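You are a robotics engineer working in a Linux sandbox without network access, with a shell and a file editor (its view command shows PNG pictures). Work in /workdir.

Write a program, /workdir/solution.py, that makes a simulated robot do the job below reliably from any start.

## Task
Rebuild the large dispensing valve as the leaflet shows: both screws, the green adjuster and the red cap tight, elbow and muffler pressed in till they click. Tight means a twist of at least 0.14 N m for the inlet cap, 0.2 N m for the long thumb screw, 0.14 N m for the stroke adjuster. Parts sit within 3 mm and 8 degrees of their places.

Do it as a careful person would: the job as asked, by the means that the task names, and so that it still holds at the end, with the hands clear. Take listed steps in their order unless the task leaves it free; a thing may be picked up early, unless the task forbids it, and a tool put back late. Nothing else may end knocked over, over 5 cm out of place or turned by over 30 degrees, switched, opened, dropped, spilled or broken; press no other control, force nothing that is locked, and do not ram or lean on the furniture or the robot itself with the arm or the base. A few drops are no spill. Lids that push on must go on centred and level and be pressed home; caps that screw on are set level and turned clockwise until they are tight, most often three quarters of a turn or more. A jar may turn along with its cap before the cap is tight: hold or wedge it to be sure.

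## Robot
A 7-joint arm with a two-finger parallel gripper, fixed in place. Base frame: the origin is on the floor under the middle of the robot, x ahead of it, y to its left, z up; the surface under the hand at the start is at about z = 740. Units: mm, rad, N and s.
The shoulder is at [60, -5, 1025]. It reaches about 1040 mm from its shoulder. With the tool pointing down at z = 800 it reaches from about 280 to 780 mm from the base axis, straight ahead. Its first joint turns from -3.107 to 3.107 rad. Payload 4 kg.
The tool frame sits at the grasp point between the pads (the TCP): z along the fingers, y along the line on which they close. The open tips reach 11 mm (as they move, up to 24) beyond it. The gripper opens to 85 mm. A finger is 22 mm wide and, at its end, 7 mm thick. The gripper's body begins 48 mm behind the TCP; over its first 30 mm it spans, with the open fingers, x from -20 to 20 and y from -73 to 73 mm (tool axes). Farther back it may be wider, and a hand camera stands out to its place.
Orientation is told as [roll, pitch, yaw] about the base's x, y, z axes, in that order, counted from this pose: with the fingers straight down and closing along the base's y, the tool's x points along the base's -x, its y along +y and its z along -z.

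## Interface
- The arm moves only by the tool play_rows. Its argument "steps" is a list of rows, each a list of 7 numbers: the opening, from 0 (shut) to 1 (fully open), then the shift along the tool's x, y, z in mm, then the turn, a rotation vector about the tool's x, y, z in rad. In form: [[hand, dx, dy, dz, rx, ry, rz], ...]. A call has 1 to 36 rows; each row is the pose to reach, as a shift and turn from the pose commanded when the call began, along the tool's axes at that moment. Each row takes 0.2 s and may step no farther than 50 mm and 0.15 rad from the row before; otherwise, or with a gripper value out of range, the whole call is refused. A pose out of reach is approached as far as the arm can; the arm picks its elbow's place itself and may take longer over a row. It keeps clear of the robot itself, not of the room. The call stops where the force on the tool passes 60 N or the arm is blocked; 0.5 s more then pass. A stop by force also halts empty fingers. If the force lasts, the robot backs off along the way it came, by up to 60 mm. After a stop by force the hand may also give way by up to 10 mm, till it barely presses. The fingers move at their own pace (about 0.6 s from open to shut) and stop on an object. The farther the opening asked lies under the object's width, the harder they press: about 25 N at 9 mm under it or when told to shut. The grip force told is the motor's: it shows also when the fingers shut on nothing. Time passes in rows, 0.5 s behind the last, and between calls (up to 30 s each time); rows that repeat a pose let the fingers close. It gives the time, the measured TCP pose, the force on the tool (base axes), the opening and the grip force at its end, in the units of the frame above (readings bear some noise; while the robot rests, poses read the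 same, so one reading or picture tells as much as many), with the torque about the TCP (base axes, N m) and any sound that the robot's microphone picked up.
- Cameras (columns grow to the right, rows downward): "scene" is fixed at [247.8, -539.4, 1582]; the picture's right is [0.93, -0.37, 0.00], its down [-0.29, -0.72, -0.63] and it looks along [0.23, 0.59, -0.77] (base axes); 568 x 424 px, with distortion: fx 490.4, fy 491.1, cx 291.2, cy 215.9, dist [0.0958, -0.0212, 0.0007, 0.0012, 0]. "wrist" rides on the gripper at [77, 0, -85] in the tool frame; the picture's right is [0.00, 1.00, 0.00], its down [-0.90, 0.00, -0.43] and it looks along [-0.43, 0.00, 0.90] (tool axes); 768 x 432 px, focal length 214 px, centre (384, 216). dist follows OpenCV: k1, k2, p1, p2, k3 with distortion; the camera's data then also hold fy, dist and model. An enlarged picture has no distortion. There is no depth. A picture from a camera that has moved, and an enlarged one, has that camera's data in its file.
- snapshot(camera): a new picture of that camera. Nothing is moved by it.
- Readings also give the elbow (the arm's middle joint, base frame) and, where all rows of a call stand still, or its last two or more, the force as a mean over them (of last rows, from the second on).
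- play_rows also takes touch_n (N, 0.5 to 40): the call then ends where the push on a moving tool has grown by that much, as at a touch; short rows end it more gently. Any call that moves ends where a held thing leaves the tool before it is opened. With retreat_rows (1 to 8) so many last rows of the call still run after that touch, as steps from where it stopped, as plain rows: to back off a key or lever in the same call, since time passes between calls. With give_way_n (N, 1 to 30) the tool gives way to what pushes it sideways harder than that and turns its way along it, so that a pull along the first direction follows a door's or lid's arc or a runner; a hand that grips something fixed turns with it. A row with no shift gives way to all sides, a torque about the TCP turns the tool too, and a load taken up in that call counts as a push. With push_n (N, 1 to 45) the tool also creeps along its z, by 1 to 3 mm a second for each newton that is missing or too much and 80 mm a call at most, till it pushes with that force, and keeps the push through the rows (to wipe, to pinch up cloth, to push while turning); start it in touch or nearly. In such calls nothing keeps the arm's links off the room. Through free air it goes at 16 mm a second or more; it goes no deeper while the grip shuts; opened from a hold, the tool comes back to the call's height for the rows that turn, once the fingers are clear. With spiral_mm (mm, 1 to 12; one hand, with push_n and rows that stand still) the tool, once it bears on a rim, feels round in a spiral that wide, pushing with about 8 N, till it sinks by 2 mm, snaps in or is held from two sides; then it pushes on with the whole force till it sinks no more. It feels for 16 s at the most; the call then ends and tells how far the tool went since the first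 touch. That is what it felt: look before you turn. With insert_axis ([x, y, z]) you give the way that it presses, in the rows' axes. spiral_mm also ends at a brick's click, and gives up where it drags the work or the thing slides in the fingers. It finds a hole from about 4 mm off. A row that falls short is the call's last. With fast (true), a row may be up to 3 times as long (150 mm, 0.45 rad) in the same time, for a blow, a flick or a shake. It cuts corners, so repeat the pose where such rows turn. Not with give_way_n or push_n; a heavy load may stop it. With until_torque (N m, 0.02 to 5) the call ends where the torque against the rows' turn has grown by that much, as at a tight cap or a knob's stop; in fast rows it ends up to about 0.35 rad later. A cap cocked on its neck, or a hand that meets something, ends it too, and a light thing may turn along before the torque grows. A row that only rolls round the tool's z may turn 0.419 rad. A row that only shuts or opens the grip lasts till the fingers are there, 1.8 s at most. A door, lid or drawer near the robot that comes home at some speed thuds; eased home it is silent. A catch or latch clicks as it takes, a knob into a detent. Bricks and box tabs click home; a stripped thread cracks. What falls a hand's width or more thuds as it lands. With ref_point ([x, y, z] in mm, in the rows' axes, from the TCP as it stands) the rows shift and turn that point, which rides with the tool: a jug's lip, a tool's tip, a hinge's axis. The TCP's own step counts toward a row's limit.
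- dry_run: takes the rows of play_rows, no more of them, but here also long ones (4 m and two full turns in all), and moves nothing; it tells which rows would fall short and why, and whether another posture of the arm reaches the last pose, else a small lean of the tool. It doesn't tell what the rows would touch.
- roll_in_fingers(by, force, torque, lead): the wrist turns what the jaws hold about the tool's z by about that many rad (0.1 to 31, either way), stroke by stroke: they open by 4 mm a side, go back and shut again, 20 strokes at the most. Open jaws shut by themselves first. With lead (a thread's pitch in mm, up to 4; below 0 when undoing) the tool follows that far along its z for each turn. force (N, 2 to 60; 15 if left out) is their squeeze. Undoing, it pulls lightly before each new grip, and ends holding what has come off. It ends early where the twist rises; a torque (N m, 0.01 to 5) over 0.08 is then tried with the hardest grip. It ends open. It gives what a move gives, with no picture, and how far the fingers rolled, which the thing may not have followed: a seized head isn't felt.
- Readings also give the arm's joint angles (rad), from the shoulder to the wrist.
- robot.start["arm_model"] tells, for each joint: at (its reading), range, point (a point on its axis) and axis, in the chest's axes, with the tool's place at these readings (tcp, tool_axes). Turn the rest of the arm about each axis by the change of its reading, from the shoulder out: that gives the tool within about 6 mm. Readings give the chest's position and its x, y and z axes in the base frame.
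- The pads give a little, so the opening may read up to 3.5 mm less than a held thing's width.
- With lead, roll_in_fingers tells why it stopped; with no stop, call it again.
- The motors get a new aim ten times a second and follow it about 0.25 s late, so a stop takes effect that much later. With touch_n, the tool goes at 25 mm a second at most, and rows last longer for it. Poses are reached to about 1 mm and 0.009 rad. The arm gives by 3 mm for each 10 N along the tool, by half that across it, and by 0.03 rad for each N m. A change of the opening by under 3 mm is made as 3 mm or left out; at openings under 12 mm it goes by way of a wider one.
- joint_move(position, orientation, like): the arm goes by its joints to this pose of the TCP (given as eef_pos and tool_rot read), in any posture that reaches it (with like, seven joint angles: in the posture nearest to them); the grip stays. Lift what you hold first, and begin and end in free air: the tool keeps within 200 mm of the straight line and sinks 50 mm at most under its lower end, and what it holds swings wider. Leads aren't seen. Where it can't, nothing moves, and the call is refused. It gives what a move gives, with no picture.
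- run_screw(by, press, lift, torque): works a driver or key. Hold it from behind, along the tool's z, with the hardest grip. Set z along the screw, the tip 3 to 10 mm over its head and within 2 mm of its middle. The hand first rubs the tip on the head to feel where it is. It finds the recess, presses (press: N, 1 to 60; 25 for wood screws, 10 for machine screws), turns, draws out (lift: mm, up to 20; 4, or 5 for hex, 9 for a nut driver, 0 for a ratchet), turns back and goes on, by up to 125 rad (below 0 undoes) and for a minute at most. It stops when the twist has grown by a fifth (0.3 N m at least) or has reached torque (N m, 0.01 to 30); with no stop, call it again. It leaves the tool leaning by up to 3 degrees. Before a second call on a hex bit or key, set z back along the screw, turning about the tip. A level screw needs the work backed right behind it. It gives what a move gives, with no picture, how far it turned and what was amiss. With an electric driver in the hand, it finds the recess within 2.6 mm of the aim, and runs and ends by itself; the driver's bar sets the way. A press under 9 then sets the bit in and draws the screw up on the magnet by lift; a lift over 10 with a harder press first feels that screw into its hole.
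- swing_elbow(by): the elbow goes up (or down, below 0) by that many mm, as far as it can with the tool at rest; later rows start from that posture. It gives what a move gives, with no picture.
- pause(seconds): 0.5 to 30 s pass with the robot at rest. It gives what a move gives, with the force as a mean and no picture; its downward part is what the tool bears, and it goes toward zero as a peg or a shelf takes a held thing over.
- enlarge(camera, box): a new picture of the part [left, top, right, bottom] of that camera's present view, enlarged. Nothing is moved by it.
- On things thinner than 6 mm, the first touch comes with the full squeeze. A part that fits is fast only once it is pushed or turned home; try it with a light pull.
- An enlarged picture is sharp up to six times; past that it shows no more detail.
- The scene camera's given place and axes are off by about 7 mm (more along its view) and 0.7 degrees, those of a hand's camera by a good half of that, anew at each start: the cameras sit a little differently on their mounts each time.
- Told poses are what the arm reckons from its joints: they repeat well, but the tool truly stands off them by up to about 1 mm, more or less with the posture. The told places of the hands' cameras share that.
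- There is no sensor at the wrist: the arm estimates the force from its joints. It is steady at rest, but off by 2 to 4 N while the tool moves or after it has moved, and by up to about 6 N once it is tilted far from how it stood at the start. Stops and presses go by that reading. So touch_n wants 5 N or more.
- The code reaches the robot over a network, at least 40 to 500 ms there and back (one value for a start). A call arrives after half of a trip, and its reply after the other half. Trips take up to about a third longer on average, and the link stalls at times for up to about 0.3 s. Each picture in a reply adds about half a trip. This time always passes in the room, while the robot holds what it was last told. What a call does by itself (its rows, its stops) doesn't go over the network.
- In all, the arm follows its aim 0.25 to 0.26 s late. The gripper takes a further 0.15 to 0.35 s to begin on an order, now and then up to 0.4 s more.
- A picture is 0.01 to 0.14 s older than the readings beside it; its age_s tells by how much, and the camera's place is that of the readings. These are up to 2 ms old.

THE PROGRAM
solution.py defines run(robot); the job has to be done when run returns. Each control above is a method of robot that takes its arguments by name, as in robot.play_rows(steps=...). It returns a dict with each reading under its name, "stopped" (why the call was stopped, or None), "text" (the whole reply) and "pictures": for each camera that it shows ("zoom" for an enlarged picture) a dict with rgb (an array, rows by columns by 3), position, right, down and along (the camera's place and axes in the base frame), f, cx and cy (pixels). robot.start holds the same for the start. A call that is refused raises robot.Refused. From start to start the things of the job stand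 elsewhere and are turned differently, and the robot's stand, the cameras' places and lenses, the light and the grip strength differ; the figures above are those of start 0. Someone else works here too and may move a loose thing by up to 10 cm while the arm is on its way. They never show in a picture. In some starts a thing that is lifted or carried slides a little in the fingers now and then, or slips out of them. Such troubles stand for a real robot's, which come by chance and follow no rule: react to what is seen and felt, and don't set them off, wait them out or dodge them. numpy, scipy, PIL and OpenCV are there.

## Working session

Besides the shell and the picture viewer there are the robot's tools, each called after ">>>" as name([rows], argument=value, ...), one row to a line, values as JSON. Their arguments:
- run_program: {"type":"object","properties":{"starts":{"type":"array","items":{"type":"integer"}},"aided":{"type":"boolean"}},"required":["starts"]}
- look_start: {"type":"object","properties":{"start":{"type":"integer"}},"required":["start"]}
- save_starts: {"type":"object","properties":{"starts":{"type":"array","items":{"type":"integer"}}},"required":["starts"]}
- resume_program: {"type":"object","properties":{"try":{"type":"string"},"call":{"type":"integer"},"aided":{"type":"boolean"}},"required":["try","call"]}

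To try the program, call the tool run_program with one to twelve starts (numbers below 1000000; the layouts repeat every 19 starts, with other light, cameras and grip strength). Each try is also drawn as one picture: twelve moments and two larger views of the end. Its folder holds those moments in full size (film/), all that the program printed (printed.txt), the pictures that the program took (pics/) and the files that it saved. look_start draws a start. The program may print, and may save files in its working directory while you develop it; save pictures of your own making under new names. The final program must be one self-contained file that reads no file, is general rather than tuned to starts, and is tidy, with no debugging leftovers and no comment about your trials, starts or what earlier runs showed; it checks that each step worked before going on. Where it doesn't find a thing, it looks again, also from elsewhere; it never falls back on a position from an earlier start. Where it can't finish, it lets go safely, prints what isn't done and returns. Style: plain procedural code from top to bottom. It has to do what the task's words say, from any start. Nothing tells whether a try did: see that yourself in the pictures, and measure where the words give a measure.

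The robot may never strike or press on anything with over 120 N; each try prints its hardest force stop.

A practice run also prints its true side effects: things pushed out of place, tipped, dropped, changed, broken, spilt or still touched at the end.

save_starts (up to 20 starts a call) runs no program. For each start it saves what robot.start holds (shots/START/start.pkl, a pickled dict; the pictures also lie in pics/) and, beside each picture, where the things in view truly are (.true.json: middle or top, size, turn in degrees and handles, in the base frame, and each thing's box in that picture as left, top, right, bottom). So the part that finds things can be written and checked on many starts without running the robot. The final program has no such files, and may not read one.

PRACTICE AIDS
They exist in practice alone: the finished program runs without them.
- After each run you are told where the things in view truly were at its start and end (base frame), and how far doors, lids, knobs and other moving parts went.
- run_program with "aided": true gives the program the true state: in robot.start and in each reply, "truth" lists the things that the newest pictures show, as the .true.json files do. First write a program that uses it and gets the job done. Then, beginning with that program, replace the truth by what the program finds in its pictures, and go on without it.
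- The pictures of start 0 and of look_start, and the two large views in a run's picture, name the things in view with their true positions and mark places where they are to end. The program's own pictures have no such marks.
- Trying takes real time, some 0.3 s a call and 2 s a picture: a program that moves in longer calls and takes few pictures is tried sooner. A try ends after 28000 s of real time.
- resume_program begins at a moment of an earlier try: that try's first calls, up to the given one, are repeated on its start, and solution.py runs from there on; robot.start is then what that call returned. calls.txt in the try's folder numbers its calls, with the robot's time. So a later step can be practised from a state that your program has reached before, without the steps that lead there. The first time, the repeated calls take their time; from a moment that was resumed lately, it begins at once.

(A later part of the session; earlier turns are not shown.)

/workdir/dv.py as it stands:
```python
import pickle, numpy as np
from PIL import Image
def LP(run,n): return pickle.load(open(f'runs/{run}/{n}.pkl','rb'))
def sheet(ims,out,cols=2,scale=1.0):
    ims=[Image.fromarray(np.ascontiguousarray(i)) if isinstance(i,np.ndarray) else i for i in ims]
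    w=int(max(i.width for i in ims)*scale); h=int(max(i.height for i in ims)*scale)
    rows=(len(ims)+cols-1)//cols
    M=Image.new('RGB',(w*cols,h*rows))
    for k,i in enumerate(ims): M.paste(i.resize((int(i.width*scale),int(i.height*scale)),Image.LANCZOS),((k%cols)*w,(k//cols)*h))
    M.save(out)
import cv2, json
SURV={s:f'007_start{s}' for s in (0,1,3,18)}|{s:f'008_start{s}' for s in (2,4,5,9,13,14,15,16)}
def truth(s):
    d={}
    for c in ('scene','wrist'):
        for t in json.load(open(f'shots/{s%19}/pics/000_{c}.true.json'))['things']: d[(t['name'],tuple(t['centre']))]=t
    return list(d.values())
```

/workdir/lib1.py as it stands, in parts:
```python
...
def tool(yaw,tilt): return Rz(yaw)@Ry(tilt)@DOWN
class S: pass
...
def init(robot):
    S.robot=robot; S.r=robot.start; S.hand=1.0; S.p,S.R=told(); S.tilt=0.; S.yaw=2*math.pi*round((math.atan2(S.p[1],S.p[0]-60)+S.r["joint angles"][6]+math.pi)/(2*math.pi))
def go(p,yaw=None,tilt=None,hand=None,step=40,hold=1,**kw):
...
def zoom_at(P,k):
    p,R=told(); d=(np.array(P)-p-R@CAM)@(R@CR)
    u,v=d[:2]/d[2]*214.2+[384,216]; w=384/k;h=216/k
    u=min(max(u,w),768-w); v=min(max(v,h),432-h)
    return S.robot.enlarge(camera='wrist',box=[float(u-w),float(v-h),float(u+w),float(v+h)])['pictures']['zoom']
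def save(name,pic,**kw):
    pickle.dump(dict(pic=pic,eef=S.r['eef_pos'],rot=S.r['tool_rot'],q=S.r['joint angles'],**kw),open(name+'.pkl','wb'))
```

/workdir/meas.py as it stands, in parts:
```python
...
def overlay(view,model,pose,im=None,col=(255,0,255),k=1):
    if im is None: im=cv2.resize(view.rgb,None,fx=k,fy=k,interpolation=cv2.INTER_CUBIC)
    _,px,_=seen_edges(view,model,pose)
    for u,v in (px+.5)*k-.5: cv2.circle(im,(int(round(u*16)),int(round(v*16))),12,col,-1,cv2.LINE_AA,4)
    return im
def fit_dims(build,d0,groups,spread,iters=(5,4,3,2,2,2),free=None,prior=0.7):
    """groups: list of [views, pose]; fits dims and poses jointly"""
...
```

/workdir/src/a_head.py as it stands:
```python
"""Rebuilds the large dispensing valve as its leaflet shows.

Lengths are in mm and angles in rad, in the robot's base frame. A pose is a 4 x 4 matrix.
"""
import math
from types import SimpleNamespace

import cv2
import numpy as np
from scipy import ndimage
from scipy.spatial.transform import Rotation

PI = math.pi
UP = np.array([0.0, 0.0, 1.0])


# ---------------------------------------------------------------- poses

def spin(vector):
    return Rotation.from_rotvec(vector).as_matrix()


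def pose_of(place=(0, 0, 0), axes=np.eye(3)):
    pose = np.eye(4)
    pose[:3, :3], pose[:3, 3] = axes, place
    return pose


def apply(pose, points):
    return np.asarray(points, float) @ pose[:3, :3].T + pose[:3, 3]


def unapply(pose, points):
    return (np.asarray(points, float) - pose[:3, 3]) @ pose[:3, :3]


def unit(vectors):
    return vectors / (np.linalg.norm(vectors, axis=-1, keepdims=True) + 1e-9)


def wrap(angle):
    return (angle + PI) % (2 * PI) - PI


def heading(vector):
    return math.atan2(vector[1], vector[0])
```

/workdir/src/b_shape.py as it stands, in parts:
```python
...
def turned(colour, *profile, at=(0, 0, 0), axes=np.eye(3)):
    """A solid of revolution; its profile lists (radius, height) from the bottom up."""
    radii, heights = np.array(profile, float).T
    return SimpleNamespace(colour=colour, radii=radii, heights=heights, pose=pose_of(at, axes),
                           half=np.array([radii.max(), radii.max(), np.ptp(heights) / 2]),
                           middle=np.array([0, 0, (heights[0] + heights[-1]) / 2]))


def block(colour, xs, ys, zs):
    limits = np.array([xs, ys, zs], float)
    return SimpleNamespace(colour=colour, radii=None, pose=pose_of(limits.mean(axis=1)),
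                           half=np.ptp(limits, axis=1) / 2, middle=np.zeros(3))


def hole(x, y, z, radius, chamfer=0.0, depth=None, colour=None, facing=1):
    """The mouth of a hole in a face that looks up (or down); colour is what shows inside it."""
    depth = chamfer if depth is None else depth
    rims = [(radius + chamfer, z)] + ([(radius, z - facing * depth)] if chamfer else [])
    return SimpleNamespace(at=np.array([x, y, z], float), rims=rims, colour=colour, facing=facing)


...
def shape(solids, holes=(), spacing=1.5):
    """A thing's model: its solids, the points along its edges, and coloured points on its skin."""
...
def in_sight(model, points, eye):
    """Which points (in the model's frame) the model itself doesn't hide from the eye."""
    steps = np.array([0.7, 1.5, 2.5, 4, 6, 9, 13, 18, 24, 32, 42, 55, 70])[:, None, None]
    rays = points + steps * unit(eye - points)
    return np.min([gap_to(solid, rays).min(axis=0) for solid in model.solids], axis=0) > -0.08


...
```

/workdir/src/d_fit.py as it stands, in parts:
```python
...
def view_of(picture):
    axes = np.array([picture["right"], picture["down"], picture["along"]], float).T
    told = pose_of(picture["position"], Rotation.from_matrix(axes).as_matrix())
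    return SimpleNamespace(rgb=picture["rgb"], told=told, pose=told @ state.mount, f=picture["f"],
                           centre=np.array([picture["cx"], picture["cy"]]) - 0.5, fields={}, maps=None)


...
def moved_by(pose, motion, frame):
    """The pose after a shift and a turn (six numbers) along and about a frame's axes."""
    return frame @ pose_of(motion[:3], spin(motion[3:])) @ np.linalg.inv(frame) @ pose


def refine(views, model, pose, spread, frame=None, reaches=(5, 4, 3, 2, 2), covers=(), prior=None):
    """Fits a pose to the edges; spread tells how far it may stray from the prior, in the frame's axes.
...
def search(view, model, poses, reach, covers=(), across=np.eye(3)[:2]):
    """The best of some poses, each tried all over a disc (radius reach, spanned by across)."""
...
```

View /workdir/v/a.png

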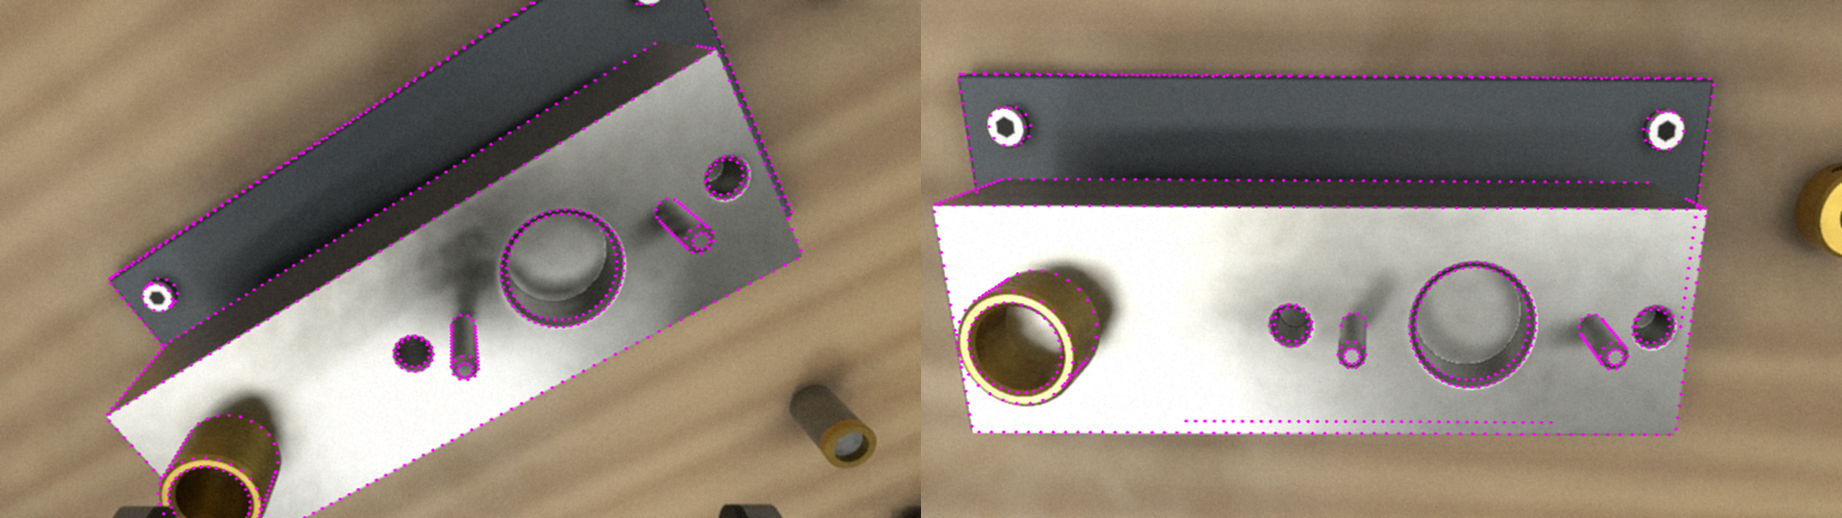

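```bash
cd /workdir
sed -i 's/steps = np.array(\[0.7, 1.5, 2.5, 4, 6, 9, 13, 18, 24, 32, 42, 55, 70\])/steps = np.array([0.7, 1.5, 2.5, 4, 6, 9, 13, 18, 24, 32, 42, 55, 70, 90, 115])/' src/b_shape.py
cat > t1.py <<'EOF'
def run(robot):
    init(robot)
    T={'seat':(512,265,749),'lantern':(531,-117,747),'packing':(322,54,746),'plate':(641,-68,746),'cylinder':(353,-213,767),'buffer':(447,218,746),'spring':(662,16,753),'cup':(409,49,745),'cover':(476,-241,755),'strainer':(412,-65,754),'piston':(348,-96,754),'cap':(674,77,755),'screw':(618,-312,830),'adjuster':(350,227,751),'elbow':(414,110,746),'muffler':(672,187,749),'low':(618,250,755),'tall':(618,-250,780)}
    go([450,S.p[1],1060],math.pi/2,0)
    for j,(yaw,tilt,off) in enumerate([(math.pi/2,0,10),(1.5*math.pi,0,-120),(math.pi,0.2,30)]):
        for n,c in sorted(T.items(),key=lambda a:a[1][1]*(1-2*(j%2))):
            c=np.array(c,float); R=tool(yaw,tilt)
            p=c-tool(yaw,0)[:,0]*(off if off>0 else 0); p[2]=915 if n not in ('screw',) else 935
            if off<0: p=p+tool(yaw,0)[:,0]*70
            go(p,yaw,tilt)
            k=3 if n in('cover','low','tall') else 4 if n in ('plate','cylinder','piston','screw') else 6
            save(n+str(j),zoom_at(c,k))
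EOF
cat lib1.py t1.py > solution.py
```

```text
(no output)
```

>>> run_program(starts=[0])

```text
start 0: the program ran to its end; ended at 129 s after 110 calls; force stops 0; side effects: none; picture: runs/009_start0/film.png
truly, at the start (base frame, mm): carbide seat middle [512.0, 265.0, 749.0], turned -171.0 degrees; lantern ring middle [531.0, -117.0, 747.0], turned -157.0 degrees; stem packing middle [322.0, 54.0, 746.0], turned 122.0 degrees; isolator plate middle [641.0, -68.0, 746.0], turned -3.0 degrees; air cylinder middle [353.0, -213.0, 767.0], turned 40.0 degrees; buffer ring middle [447.0, 218.0, 746.0], turned 150.0 degrees; closing spring middle [662.0, 16.0, 753.0], turned -165.0 degrees; spring cup middle [409.0, 49.0, 745.0], turned -129.0 degrees; cylinder cover middle [476.0, -241.0, 755.0], turned 113.0 degrees; inlet strainer middle [412.0, -65.0, 754.0], turned 67.0 degrees; needle piston middle [348.0, -96.0, 754.0], turned -165.0 degrees; inlet cap middle [674.0, 77.0, 755.0], turned 119.0 degrees; long thumb screw middle [618.0, -188.0, 803.0], turned -90.0 degrees; long thumb screw middle [618.0, -312.0, 803.0], turned -90.0 degrees; stroke adjuster middle [350.0, 227.0, 751.0], turned -41.0 degrees; air elbow middle [414.0, 110.0, 746.0], turned 109.0 degrees
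truly, at the end (base frame, mm): carbide seat middle [512.0, 265.0, 749.0], turned -171.0 degrees; lantern ring middle [531.0, -117.0, 747.0], turned -157.0 degrees; stem packing middle [322.0, 54.0, 746.0], turned 122.0 degrees; isolator plate middle [641.0, -68.0, 746.0], turned -3.0 degrees; air cylinder middle [353.0, -213.0, 767.0], turned 40.0 degrees; buffer ring middle [447.0, 218.0, 746.0], turned 150.0 degrees; closing spring middle [662.0, 16.0, 753.0], turned -165.0 degrees; spring cup middle [409.0, 49.0, 745.0], turned -129.0 degrees; cylinder cover middle [476.0, -241.0, 755.0], turned 113.0 degrees; inlet strainer middle [412.0, -65.0, 754.0], turned 67.0 degrees; needle piston middle [348.0, -96.0, 754.0], turned -165.0 degrees; inlet cap middle [674.0, 77.0, 755.0], turned 119.0 degrees; long thumb screw middle [618.0, -188.0, 803.0], turned -90.0 degrees; long thumb screw middle [618.0, -312.0, 803.0], turned -90.0 degrees; stroke adjuster middle [350.0, 227.0, 751.0], turned -41.0 degrees; air elbow middle [414.0, 110.0, 746.0], turned 109.0 degrees
```

```bash
cd /workdir; python3 - <<'EOF'
from dv import *
R='009_start0'
ims=[LP(R,n+'1')['pic']['rgb'][96:336,264:504] for n in 'seat lantern packing buffer spring cup strainer cap'.split()]
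ims+=[LP(R,n+'1')['pic']['rgb'][76:356,244:524] for n in 'plate cylinder piston screw adjuster elbow muffler cover'.split()]
sheet([np.rot90(cv2.resize(i,(380,380),interpolation=cv2.INTER_CUBIC),2) for i in ims],'v/a.png',4,1)
EOF
```

```text
(no output)
```

View /workdir/v/a.png

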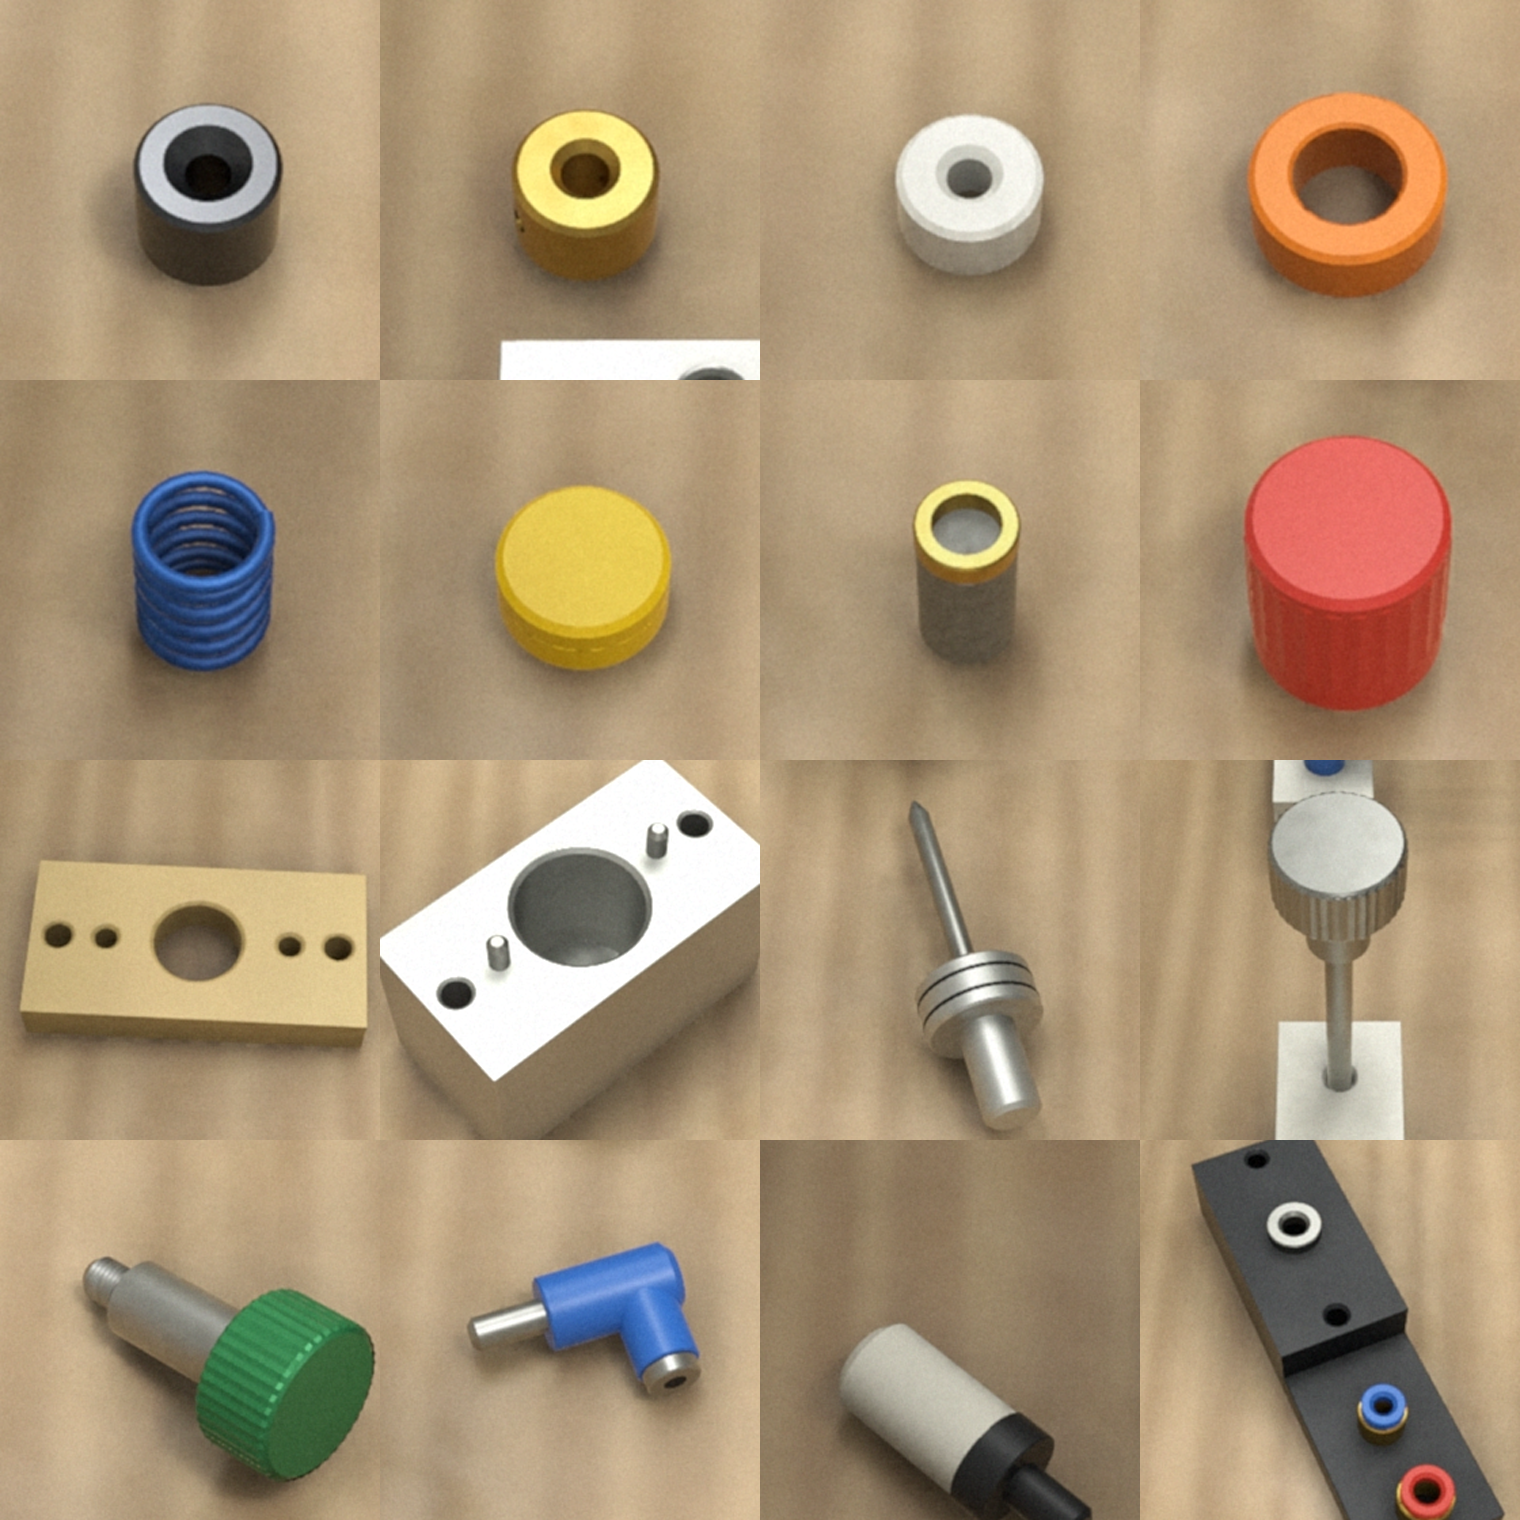

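```bash
cd /workdir; cat > m_parts.py <<'EOF'
from meas import *
import inspect
def ring(col,r,h,c,c0): return turned(col,(r-c0,0),(r,c0),(r,h-c),(r-c,h))
def seat(r=10.5,h=18,c=1,ri=3.3,ch=3.2,dp=4): return shape([ring('dark',r,h,c,1)],[hole(0,0,h,ri,ch,dp)],1)
def lantern(r=10.5,h=15,c=1,ri=3.3,ch=1.5): return shape([ring('dark',r,h,c,1)],[hole(0,0,h,ri,ch)],1)
def packing(r=10.5,h=12,c=1,ri=3.3,ch=1.5): return shape([ring('dark',r,h,c,1)],[hole(0,0,h,ri,ch)],1)
def buffer(r=14,h=12,c=1,ri=7.7,ch=.7): return shape([ring('dark',r,h,c,1)],[hole(0,0,h,ri,ch)],1)
def spring(r=10,z0=1.2,h=24.8,ri=7.6): return shape([turned('b',(r,z0),(r,h))],[hole(0,0,h,ri)],1)
def cup(r=12.5,h=11,c=1.2): return shape([ring('dark',r,h,c,1)],[],1)
def strainer(r=7.3,h=28,zb=24,ri=5): return shape([turned('m',(r-1,0),(r,1),(r,zb),(r,h))],[hole(0,0,h,ri)],1)
def cap(r=14,h=30,c=1.2): return shape([turned('m',(r,0),(r,h-c),(r-c,h))],[],1)
def plate(l=42,w=22,h=12,br=11,bc=1,d=23,dr=2.8,dc=.7,s=35,sr=3.3,sc=.7): return shape([block('t',(-l,l),(-w,w),(0,h))],[hole(0,0,h,br,bc)]+[hole(k*d,0,h,dr,dc) for k in(-1,1)]+[hole(k*s,0,h,sr,sc) for k in(-1,1)])
def cylinder(l=42,w=22,h=46,br=15,bc=1,d=23,dr=2.4,dh=54,s=35,sr=3.3,sc=.7): return shape([block('t',(-l,l),(-w,w),(0,h))]+[turned('m',(dr,h),(dr,dh-1),(dr-1,dh),at=(k*d,0,0)) for k in (-1,1)],[hole(0,0,h,br,bc)]+[hole(k*s,0,h,sr,sc) for k in(-1,1)])
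def cover(l=42,w=22,h=26,t=112,th=12,s=35,sr=3.3,sc=.7,br=8.5,bh=31,bi=4,bc=1,p1=72,p2=102,r1=7.5,r2=8.5,z1=22,c1=6.2,c2=7.5,zt=27,i1=3.2,i2=4.2):
    return shape([block('t',(-l,l),(-w,w),(0,h)),block('t',(-t,-l),(-w,w),(0,th)),turned('m',(br,h),(br,bh))]
      +[turned('m',(r,th),(r,z1),at=(-p,0,0)) for p,r in((p1,r1),(p2,r2))]+[turned('m',(r,zt-2),(r,zt),at=(-p,0,0)) for p,r in((p1,c1),(p2,c2))],
      [hole(0,0,bh,bi,bc),hole(-p1,0,zt,i1,.7),hole(-p2,0,zt,i2,.7)]+[hole(k*s,0,h,sr,sc) for k in(-1,1)])
def piston(nr=2.8,cz=6,z0=56,z1=69,r=14.5,sr=7,h=94,g0=60,g1=65): return shape([turned('m',(.6,0),(nr,cz),(nr,z0)),turned('m',(r-1,z0),(r,z0+1),(r,g0),(r,g1),(r,z1-1),(r-1,z1)),turned('m',(sr,z1),(sr,h-1.2),(sr-1.2,h))],[],1)
def adjuster(tr=4,z0=8,sr=6,z1=37,r=14,h=52,c=1): return shape([turned('m',(tr-1,0),(tr,1),(tr,z0)),turned('m',(sr,z0),(sr,z1)),turned('g',(r,z1),(r,h-c),(r-c,h))],[],1)
def elbow(tr=3,z0=12,r=6.5,h=37,az=30.5,ar=6,al=16.5,cr=5.2,cl=19.5):
    A=spin([0,PI/2,0])
    return shape([turned('m',(tr-.8,0),(tr,1),(tr,z0)),turned('m',(r,z0),(r,h-1.2),(r-1.2,h)),turned('g',(ar,0),(ar,al),at=(0,0,az),axes=A),turned('g',(cr,al),(cr,cl),at=(0,0,az),axes=A)],[],1)
def muffler(tr=4,z0=13,cr=9,z1=20,r=8.6,h=47,c=1.5): return shape([turned('m',(tr-.8,0),(tr,1),(tr,z0)),turned('m',(cr,z0),(cr,z1)),turned('g',(r,z1),(r,h-c),(r-c,h))],[],1)
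def screw(tr=3,z0=93,cr=6.5,z1=105,r=12.5,h=119,c=1): return shape([turned('m',(tr,45),(tr,z0)),turned('m',(cr,z0),(cr,z1)),turned('g',(r,z1),(r,h-c),(r-c,h))],[],1)
def low(l=78,w=16,h=16,a=62,r0=4.3,r1=3.3,r2=4.3,c=1): return shape([block('t',(-l,l),(-w,w),(0,h))],[hole(a,0,h,r0,c),hole(0,0,h,r1,c),hole(-a,0,h,r2,c)],2)
def tall(l=78,w=16,h=50,a=62,r0=3.3,r1=3.1,c=1): return shape([block('t',(-l,l),(-w,w),(0,h))],[hole(a,0,h,r0,c),hole(0,0,h,r1,c),hole(-a,0,h,r0,c)],2)
def lie(c,yaw,L,tilt=90,roll=0):
    R=spin([0,0,math.radians(yaw)])@spin([0,math.radians(tilt),0])@spin([0,0,roll])
    return pose_of(np.array(c)-R[:,2]*L/2,R)
def st(x,y,yaw=0,z=740): return pose_of([x,y,z],spin([0,0,math.radians(yaw)]))
P={'seat':st(512,265),'lantern':st(531,-117),'packing':st(322,54),'plate':st(641,-68,-3),'cylinder':st(353,-213,40),'buffer':st(447,218),'spring':st(662,16),'cup':st(409,49),'strainer':st(412,-65),'cap':st(674,77),
'cover':st(476+35*math.cos(math.radians(-67)),-241+35*math.sin(math.radians(-67)),-67),'screw':st(618,-312,0,744),'piston':lie((348,-96,754.5),105,94),'adjuster':lie((350,227,751),139-0,52,76),'elbow':lie((414,104,746.5),199,37,90,-PI/2),'muffler':lie((676,193,749),-42,47),'low':st(618,250,90),'tall':st(618,-250,90)}
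if __name__=='__main__':
  ims=[]
  for n in sys.argv[1:]:
    b=globals()[n]; d0={k:float(v.default) for k,v in inspect.signature(b).parameters.items()}
    views=[view_of(LP('009_start0',n+str(k))['pic']) for k in range(3)]
    m=b(); p0=P[n]; c=apply(p0,m.hull.mean(0))
    lying=n in('piston','adjuster','elbow','muffler')
    turns=np.radians(np.arange(0,360,3)) if lying else np.radians([-1,0,1]) if n in('plate','cylinder','cover') else [0]
    p,s=search(views[2],m,[moved_by(p0,[0,0,0,0,0,a],pose_of(c)) for a in turns],12 if lying else 3)
    sp=[3,3,2,.05,.05,.05] if lying else [3,3,2,.002,.002,.03]
    if n in('low','tall'):
        p=p0
    p,q=refine(views,m,p,sp,reaches=(12,9,6,4,3))
    groups=[[views,p]]
    print(n,round(s,2),round(q,2),end=' ')
    d=fit_dims(b,d0,groups,np.array(sp)/3,iters=(12,10,8,6,5,4,3,3) if n in('low','tall','cover','screw','muffler','piston','adjuster','elbow') else (4,3,3,2,2),prior=1.5)
    p=groups[0][1]; print('    ',np.round(p[:3,3],2),np.round(p[:3,2],3),np.round(p[:3,0],3))
    ims+=[overlay(views[k],b(**d),p) for k in (1,2)]
  sheet(ims,'v/a.png',4,0.62)
EOF
time python3 m_parts.py seat lantern packing buffer spring cup strainer cap plate cylinder;  python3 m_parts.py cover screw piston adjuster elbow muffler low tall
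```

```text
seat 0.65 0.65 r=10.51(0.03) h=18.25(0.28) c=0.87(0.04) ri=3.39(0.08) ch=2.84(0.20) dp=3.33(0.36) | match 0.64
     [512.   265.92 740.86] [-0.001 -0.     1.   ] [ 1.    -0.     0.001]
lantern 0.64 0.58 r=10.50(0.03) h=14.91(0.34) c=0.87(0.13) ri=3.49(0.07) ch=1.52(0.09) | match 0.54
     [ 531.24 -116.37  740.7 ] [ 0. -0.  1.] [ 1.  0. -0.]
packing 0.65 0.62 r=10.59(0.10) h=12.09(0.31) c=1.02(0.10) ri=3.28(0.07) ch=1.52(0.09) | match 0.54
     [321.72  54.15 740.84] [-0. -0.  1.] [1. 0. 0.]
buffer 0.59 0.59 r=14.06(0.04) h=12.27(0.25) c=0.99(0.05) ri=7.83(0.06) ch=0.46(0.07) | match 0.5
     [447.65 218.67 740.21] [-0.     0.001  1.   ] [1. 0. 0.]
spring 0.68 0.53 r=9.85(0.03) z0=1.64(0.61) h=24.81(0.58) ri=7.60(0.06) | match 0.54
     [662.81  16.39 740.71] [-0.     0.001  1.   ] [1. 0. 0.]
cup 0.67 0.61 r=12.65(0.03) h=11.56(0.26) c=1.16(0.05) | match 0.63
     [409.99  49.66 740.03] [0.001 0.    1.   ] [ 1.    -0.    -0.001]
strainer 0.54 0.6 r=7.16(0.03) h=28.25(0.34) zb=24.28(0.41) ri=4.90(0.07) | match 0.55
     [412.51 -64.35 740.46] [-0. -0.  1.] [ 1. -0.  0.]
cap 0.68 0.61 r=14.02(0.03) h=30.14(0.29) c=1.16(0.05) | match 0.5
     [674.34  77.21 741.27] [-0.002 -0.     1.   ] [ 1.    -0.     0.002]
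plate 0.69 0.69 l=42.23(0.06) w=22.03(0.03) h=11.70(0.26) br=11.05(0.06) bc=0.82(0.10) d=23.13(0.11) dr=2.76(0.08) dc=0.27(0.17) s=35.12(0.08) sr=3.43(0.08) sc=0.04(0.11) | match 0.69
     [641.63 -67.85 740.93] [-0.    -0.001  1.   ] [ 0.999 -0.051  0.   ]
cylinder 0.61 0.67 l=42.11(0.05) w=21.99(0.03) h=45.51(0.32) br=15.03(0.05) bc=1.19(0.07) d=23.06(0.06) dr=2.41(0.05) dh=53.43(0.39) s=35.07(0.07) sr=3.39(0.24) sc=0.74(0.24) | match 0.65
     [ 353.31 -213.07  741.81] [-0.004 -0.003  1.   ] [0.76  0.65  0.005]
cover 0.54 0.67 l=42.22(0.06) w=22.14(0.03) h=26.28(0.38) t=112.16(0.10) th=12.44(0.40) s=35.19(0.08) sr=4.49(0.08) sc=-0.06(0.10) br=8.81(0.07) bh=31.86(0.41) bi=5.17(0.10) bc=-0.03(0.13) p1=70.33(0.09) p2=100.41(0.09) r1=7.48(0.08) r2=8.45(0.07) z1=22.35(0.48) c1=6.78(0.08) c2=7.82(0.08) zt=27.63(0.38) i1=2.67(0.12) i2=3.78(0.10) | match 0.81
     [ 490.73 -272.53  740.28] [-0.     0.001  1.   ] [ 0.403 -0.915  0.001]
screw 0.46 0.5 tr=3.01(0.06) z0=93.48(0.59) cr=5.87(0.15) z1=106.93(0.49) r=11.85(0.03) h=121.18(0.44) c=0.08(0.05) | match 0.6
     [ 618.9  -311.58  743.5 ] [-0.004  0.001  1.   ] [ 1.    -0.     0.004]
piston 0.39 0.58 nr=2.93(0.03) cz=4.13(0.31) z0=56.31(0.17) z1=69.24(0.17) r=14.62(0.05) sr=7.05(0.05) h=93.03(0.17) g0=59.87(0.17) g1=65.40(0.17) | match 0.68
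     [ 360.24 -140.12  755.57] [-0.267  0.964 -0.005] [ 0.002 -0.005 -1.   ]
adjuster 0.43 0.53 tr=3.78(0.07) z0=9.43(0.14) sr=7.06(0.03) z1=37.33(0.12) r=14.25(0.04) h=52.26(0.11) c=0.03(0.05) | match 0.63
     [369.4  210.91 744.24] [-0.733  0.637  0.239] [-0.18   0.157 -0.971]
elbow 0.42 0.52 tr=2.81(0.07) z0=13.24(0.10) r=6.45(0.04) h=37.22(0.09) az=30.23(0.10) ar=5.48(0.05) al=16.07(0.10) cr=4.95(0.09) cl=18.83(0.11) | match 0.66
     [433.66 111.11 746.67] [-0.944 -0.331  0.01 ] [-0.33   0.94  -0.087]
muffler 0.38 0.51 tr=3.87(0.13) z0=13.14(0.23) cr=8.55(0.09) z1=20.54(0.22) r=8.56(0.03) h=45.62(0.22) c=-0.08(0.07) | match 0.57
     [702.9  179.18 748.67] [-0.734  0.678  0.023] [-0.017  0.015 -1.   ]
low 0.36 0.42 l=78.36(0.18) w=15.29(0.04) h=19.37(0.60) a=60.40(0.09) r0=4.17(0.10) r1=3.10(0.11) r2=4.13(0.09) c=0.01(0.10) | match 0.75
     [618.1  245.93 740.21] [0.001 0.002 1.   ] [-0.006  1.    -0.002]
tall 0.44 0.48 l=78.48(0.13) w=15.13(0.04) h=48.17(0.61) a=62.45(0.11) r0=4.23(0.09) r1=3.19(0.12) c=-0.03(0.11) | match 0.74
     [ 618.18 -249.51  736.61] [ 0.003 -0.001  1.   ] [-0.005  1.     0.001]
real	0m6.158s
user	0m6.194s
sys	0m0.108s
```

View /workdir/v/a.png

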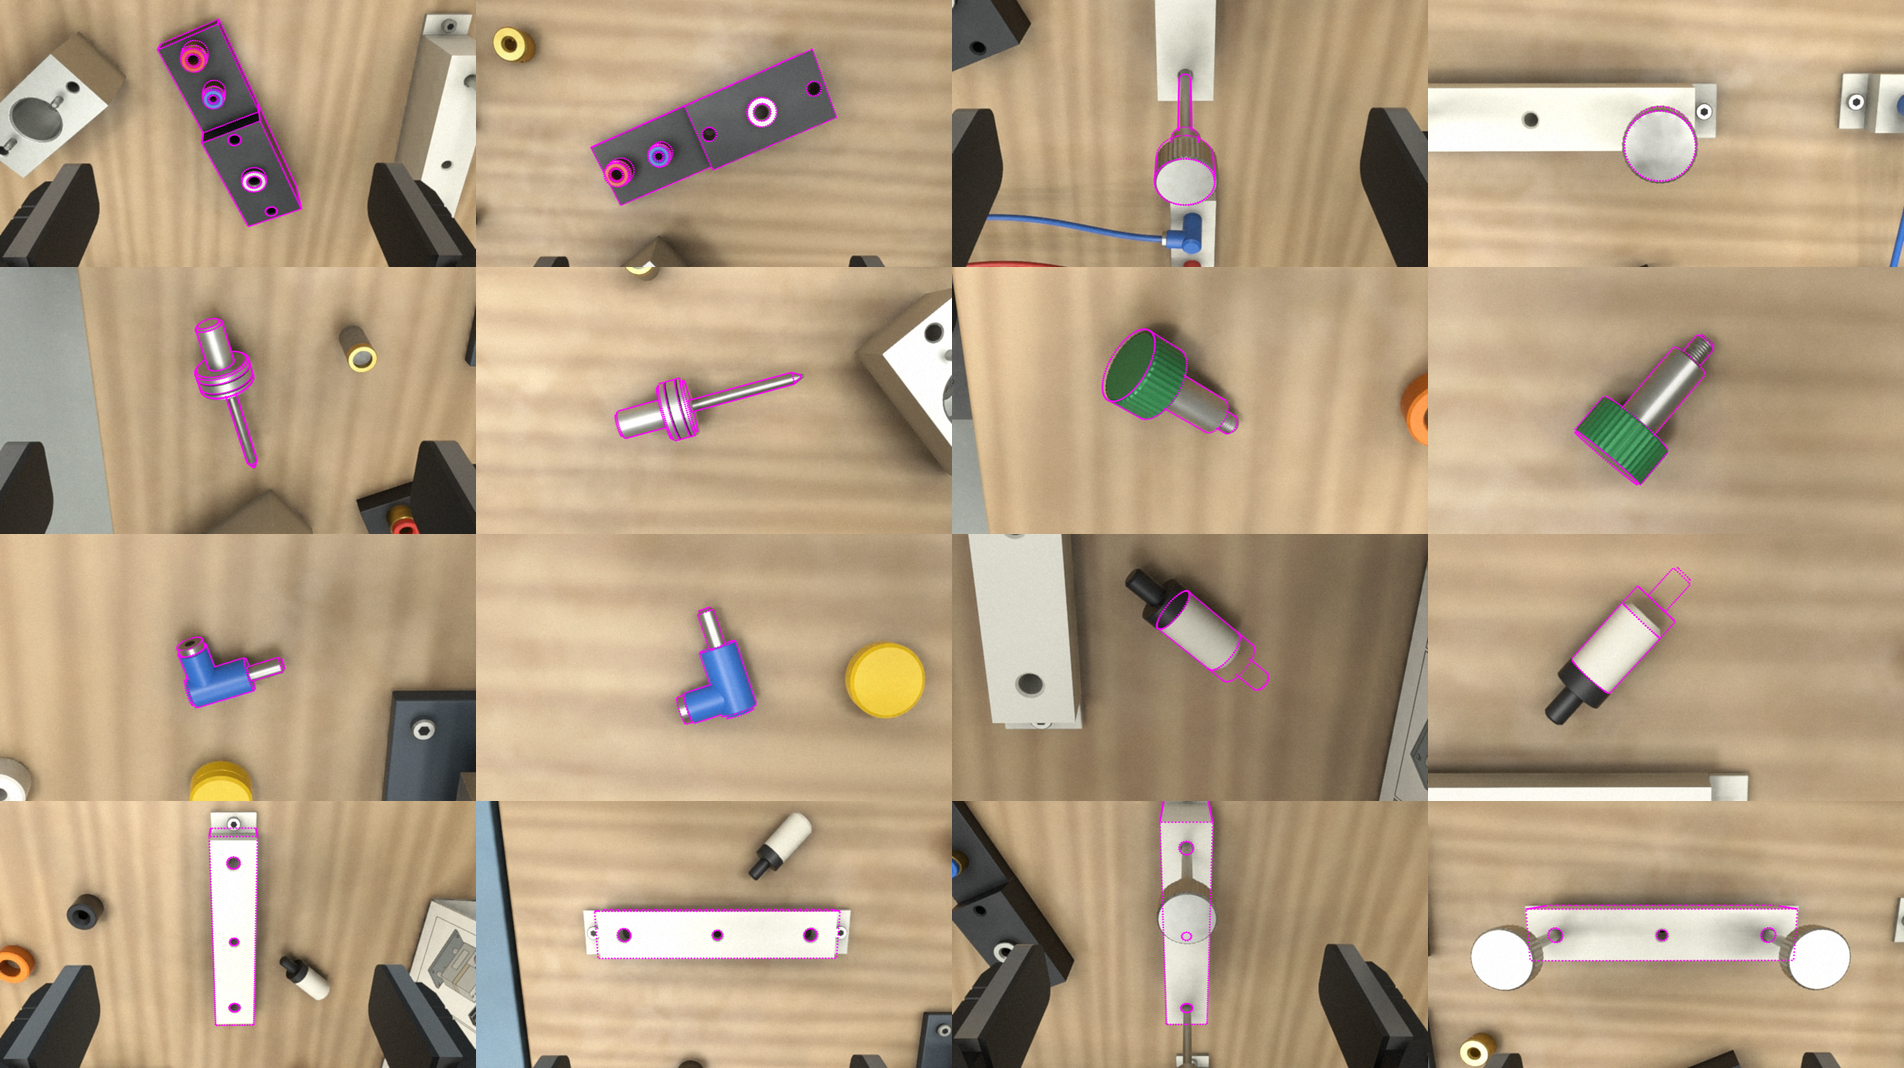

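```bash
cd /workdir
python3 - <<'EOF'
import re
s=open('m_parts.py').read()
s=s.replace("'muffler':lie((676,193,749),-42,47)","'muffler':lie((674,205,749),-42.7,47)")
s=s.replace("turns=np.radians(np.arange(0,360,3)) if lying","turns=np.radians(np.arange(-6,7,2)) if n=='muffler' else np.radians(np.arange(0,360,3)) if lying")
s=s.replace("def low(l=78,w=16,h=16,a=62,r0=4.3,r1=3.3,r2=4.3,c=1)","def low(l=78.3,w=15.2,h=19.3,a=60.4,a1=0,a2=60.4,r0=4.2,r1=3.1,r2=4.2,c=1)").replace("hole(0,0,h,r1,c),hole(-a,0,h,r2,c)","hole(a1,0,h,r1,c),hole(-a2,0,h,r2,c)")
s=s.replace("def tall(l=78,w=16,h=50,a=62,r0=3.3,r1=3.1,c=1)","def tall(l=78.4,w=15.1,h=44,a=62.4,r0=3.4,r1=3.2,c=1)").replace("'low':st(618,250,90),'tall':st(618,-250,90)","'low':st(618.1,245.9,90.3,740.3),'tall':st(618.2,-249.5,90.3,740.7)")
s=s.replace("iters=(12,10,8,6,5,4,3,3) if n in('low','tall','cover','screw','muffler','piston','adjuster','elbow')","iters=(12,10,8,6,5,4,3,3) if n in('muffler',)")
s=s.replace("reaches=(12,9,6,4,3)","reaches=(5,4,3)")
s=s.replace("h=26,t=112,th=12,s=35,sr=3.3,sc=.7,br=8.5,bh=31,bi=4,bc=1,p1=72,p2=102,r1=7.5,r2=8.5,z1=22,c1=6.2,c2=7.5,zt=27,i1=3.2,i2=4.2","h=26,t=112,th=12,s=35,sr=3.4,sc=1,br=8.7,bh=31,bi=4,bc=1.1,p1=70,p2=100,r1=7.5,r2=8.5,z1=22,c1=6.7,c2=7.7,zt=27,i1=3,i2=4")
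s=s.replace("z0=93,cr=6.5,z1=105,r=12.5,h=119,c=1","z0=93,cr=6,z1=105,r=12,h=119,c=.8").replace("(0,0,1)","(0,0,1)")
s=s.replace("def adjuster(tr=4,z0=8,sr=6,","def adjuster(tr=3.9,z0=9.3,sr=7,").replace("def elbow(tr=3,z0=12,r=6.5,h=37,az=30.5,ar=6,al=16.5,cr=5.2,cl=19.5)","def elbow(tr=3,z0=13,r=6.5,h=37,az=30.3,ar=5.5,al=16,cr=5,cl=19)").replace("def piston(nr=2.8,cz=6","def piston(nr=3,cz=5")
open('m_parts.py','w').write(s)
EOF
python3 m_parts.py cover screw piston adjuster elbow muffler low tall
python3 - <<'EOF'
from dv import *
R='009_start0'
sheet([LP(R,n)['pic']['rgb'][a:a+200,b:b+560] for n,a,b in (('low2',116,104),('tall2',116,104),('muffler2',116,104),('screw2',116,104))],'v/a.png',2,1.5)
EOF
```

```text
cover 0.59 0.76 l=42.22(0.07) w=22.14(0.03) h=26.29(0.39) t=112.13(0.11) th=12.49(0.41) s=35.18(0.11) sr=3.40(0.12) sc=1.08(0.14) br=8.83(0.08) bh=31.81(0.42) bi=4.06(0.15) bc=1.13(0.18) p1=70.27(0.10) p2=100.35(0.10) r1=7.51(0.08) r2=8.50(0.08) z1=22.55(0.49) c1=6.69(0.09) c2=7.69(0.09) zt=27.82(0.40) i1=2.76(0.14) i2=3.89(0.12) | match 0.71
     [ 490.71 -272.47  740.14] [ 0.    -0.001  1.   ] [ 0.404 -0.915 -0.001]
screw 0.36 0.39 tr=2.82(0.09) z0=92.97(0.73) cr=6.02(0.24) z1=105.36(0.59) r=11.99(0.11) h=119.38(0.50) c=0.67(0.13) | match 0.33
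     [ 617.2  -311.44  744.48] [0.003 0.    1.   ] [ 1.     0.    -0.003]
piston 0.41 0.59 nr=2.94(0.04) cz=4.75(0.38) z0=56.14(0.22) z1=69.15(0.21) r=14.65(0.06) sr=7.04(0.06) h=93.83(0.25) g0=59.73(0.21) g1=65.27(0.21) | match 0.56
     [ 360.2  -140.03  755.65] [-0.267  0.964 -0.009] [ 0.002 -0.008 -1.   ]
adjuster 0.44 0.56 tr=3.84(0.09) z0=9.32(0.15) sr=7.06(0.04) z1=37.27(0.15) r=14.16(0.04) h=52.12(0.13) c=0.96(0.08) | match 0.51
     [369.32 210.94 744.22] [-0.732  0.637  0.243] [-0.183  0.159 -0.97 ]
elbow 0.54 0.65 tr=3.04(0.06) z0=13.08(0.11) r=6.49(0.05) h=37.00(0.11) az=30.26(0.11) ar=5.46(0.06) al=16.05(0.11) cr=4.90(0.11) cl=18.85(0.13) | match 0.57
     [433.73 111.02 747.08] [-0.946 -0.325 -0.003] [-0.324  0.943 -0.068]
muffler 0.63 0.74 tr=3.85(0.05) z0=13.11(0.09) cr=8.84(0.06) z1=20.01(0.08) r=8.55(0.03) h=47.10(0.09) c=1.97(0.08) | match 0.81
     [654.55 223.61 750.22] [ 0.737 -0.675 -0.026] [-0.019  0.017 -1.   ]
low 0.56 0.64 l=78.47(0.23) w=15.27(0.04) h=18.17(0.61) a=59.97(0.25) a1=-0.22(0.26) a2=60.68(0.25) r0=4.16(0.10) r1=3.11(0.11) r2=4.12(0.09) c=0.01(0.10) | match 0.68
     [618.11 246.19 741.79] [ 0.    -0.001  1.   ] [-0.006  1.     0.001]
tall 0.63 0.7 l=78.40(0.15) w=15.13(0.04) h=43.88(0.61) a=62.37(0.13) r0=4.00(0.13) r1=3.16(0.15) c=0.26(0.16) | match 0.65
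     [ 618.37 -249.46  740.91] [-0.001 -0.001  1.   ] [-0.005  1.     0.001]
```

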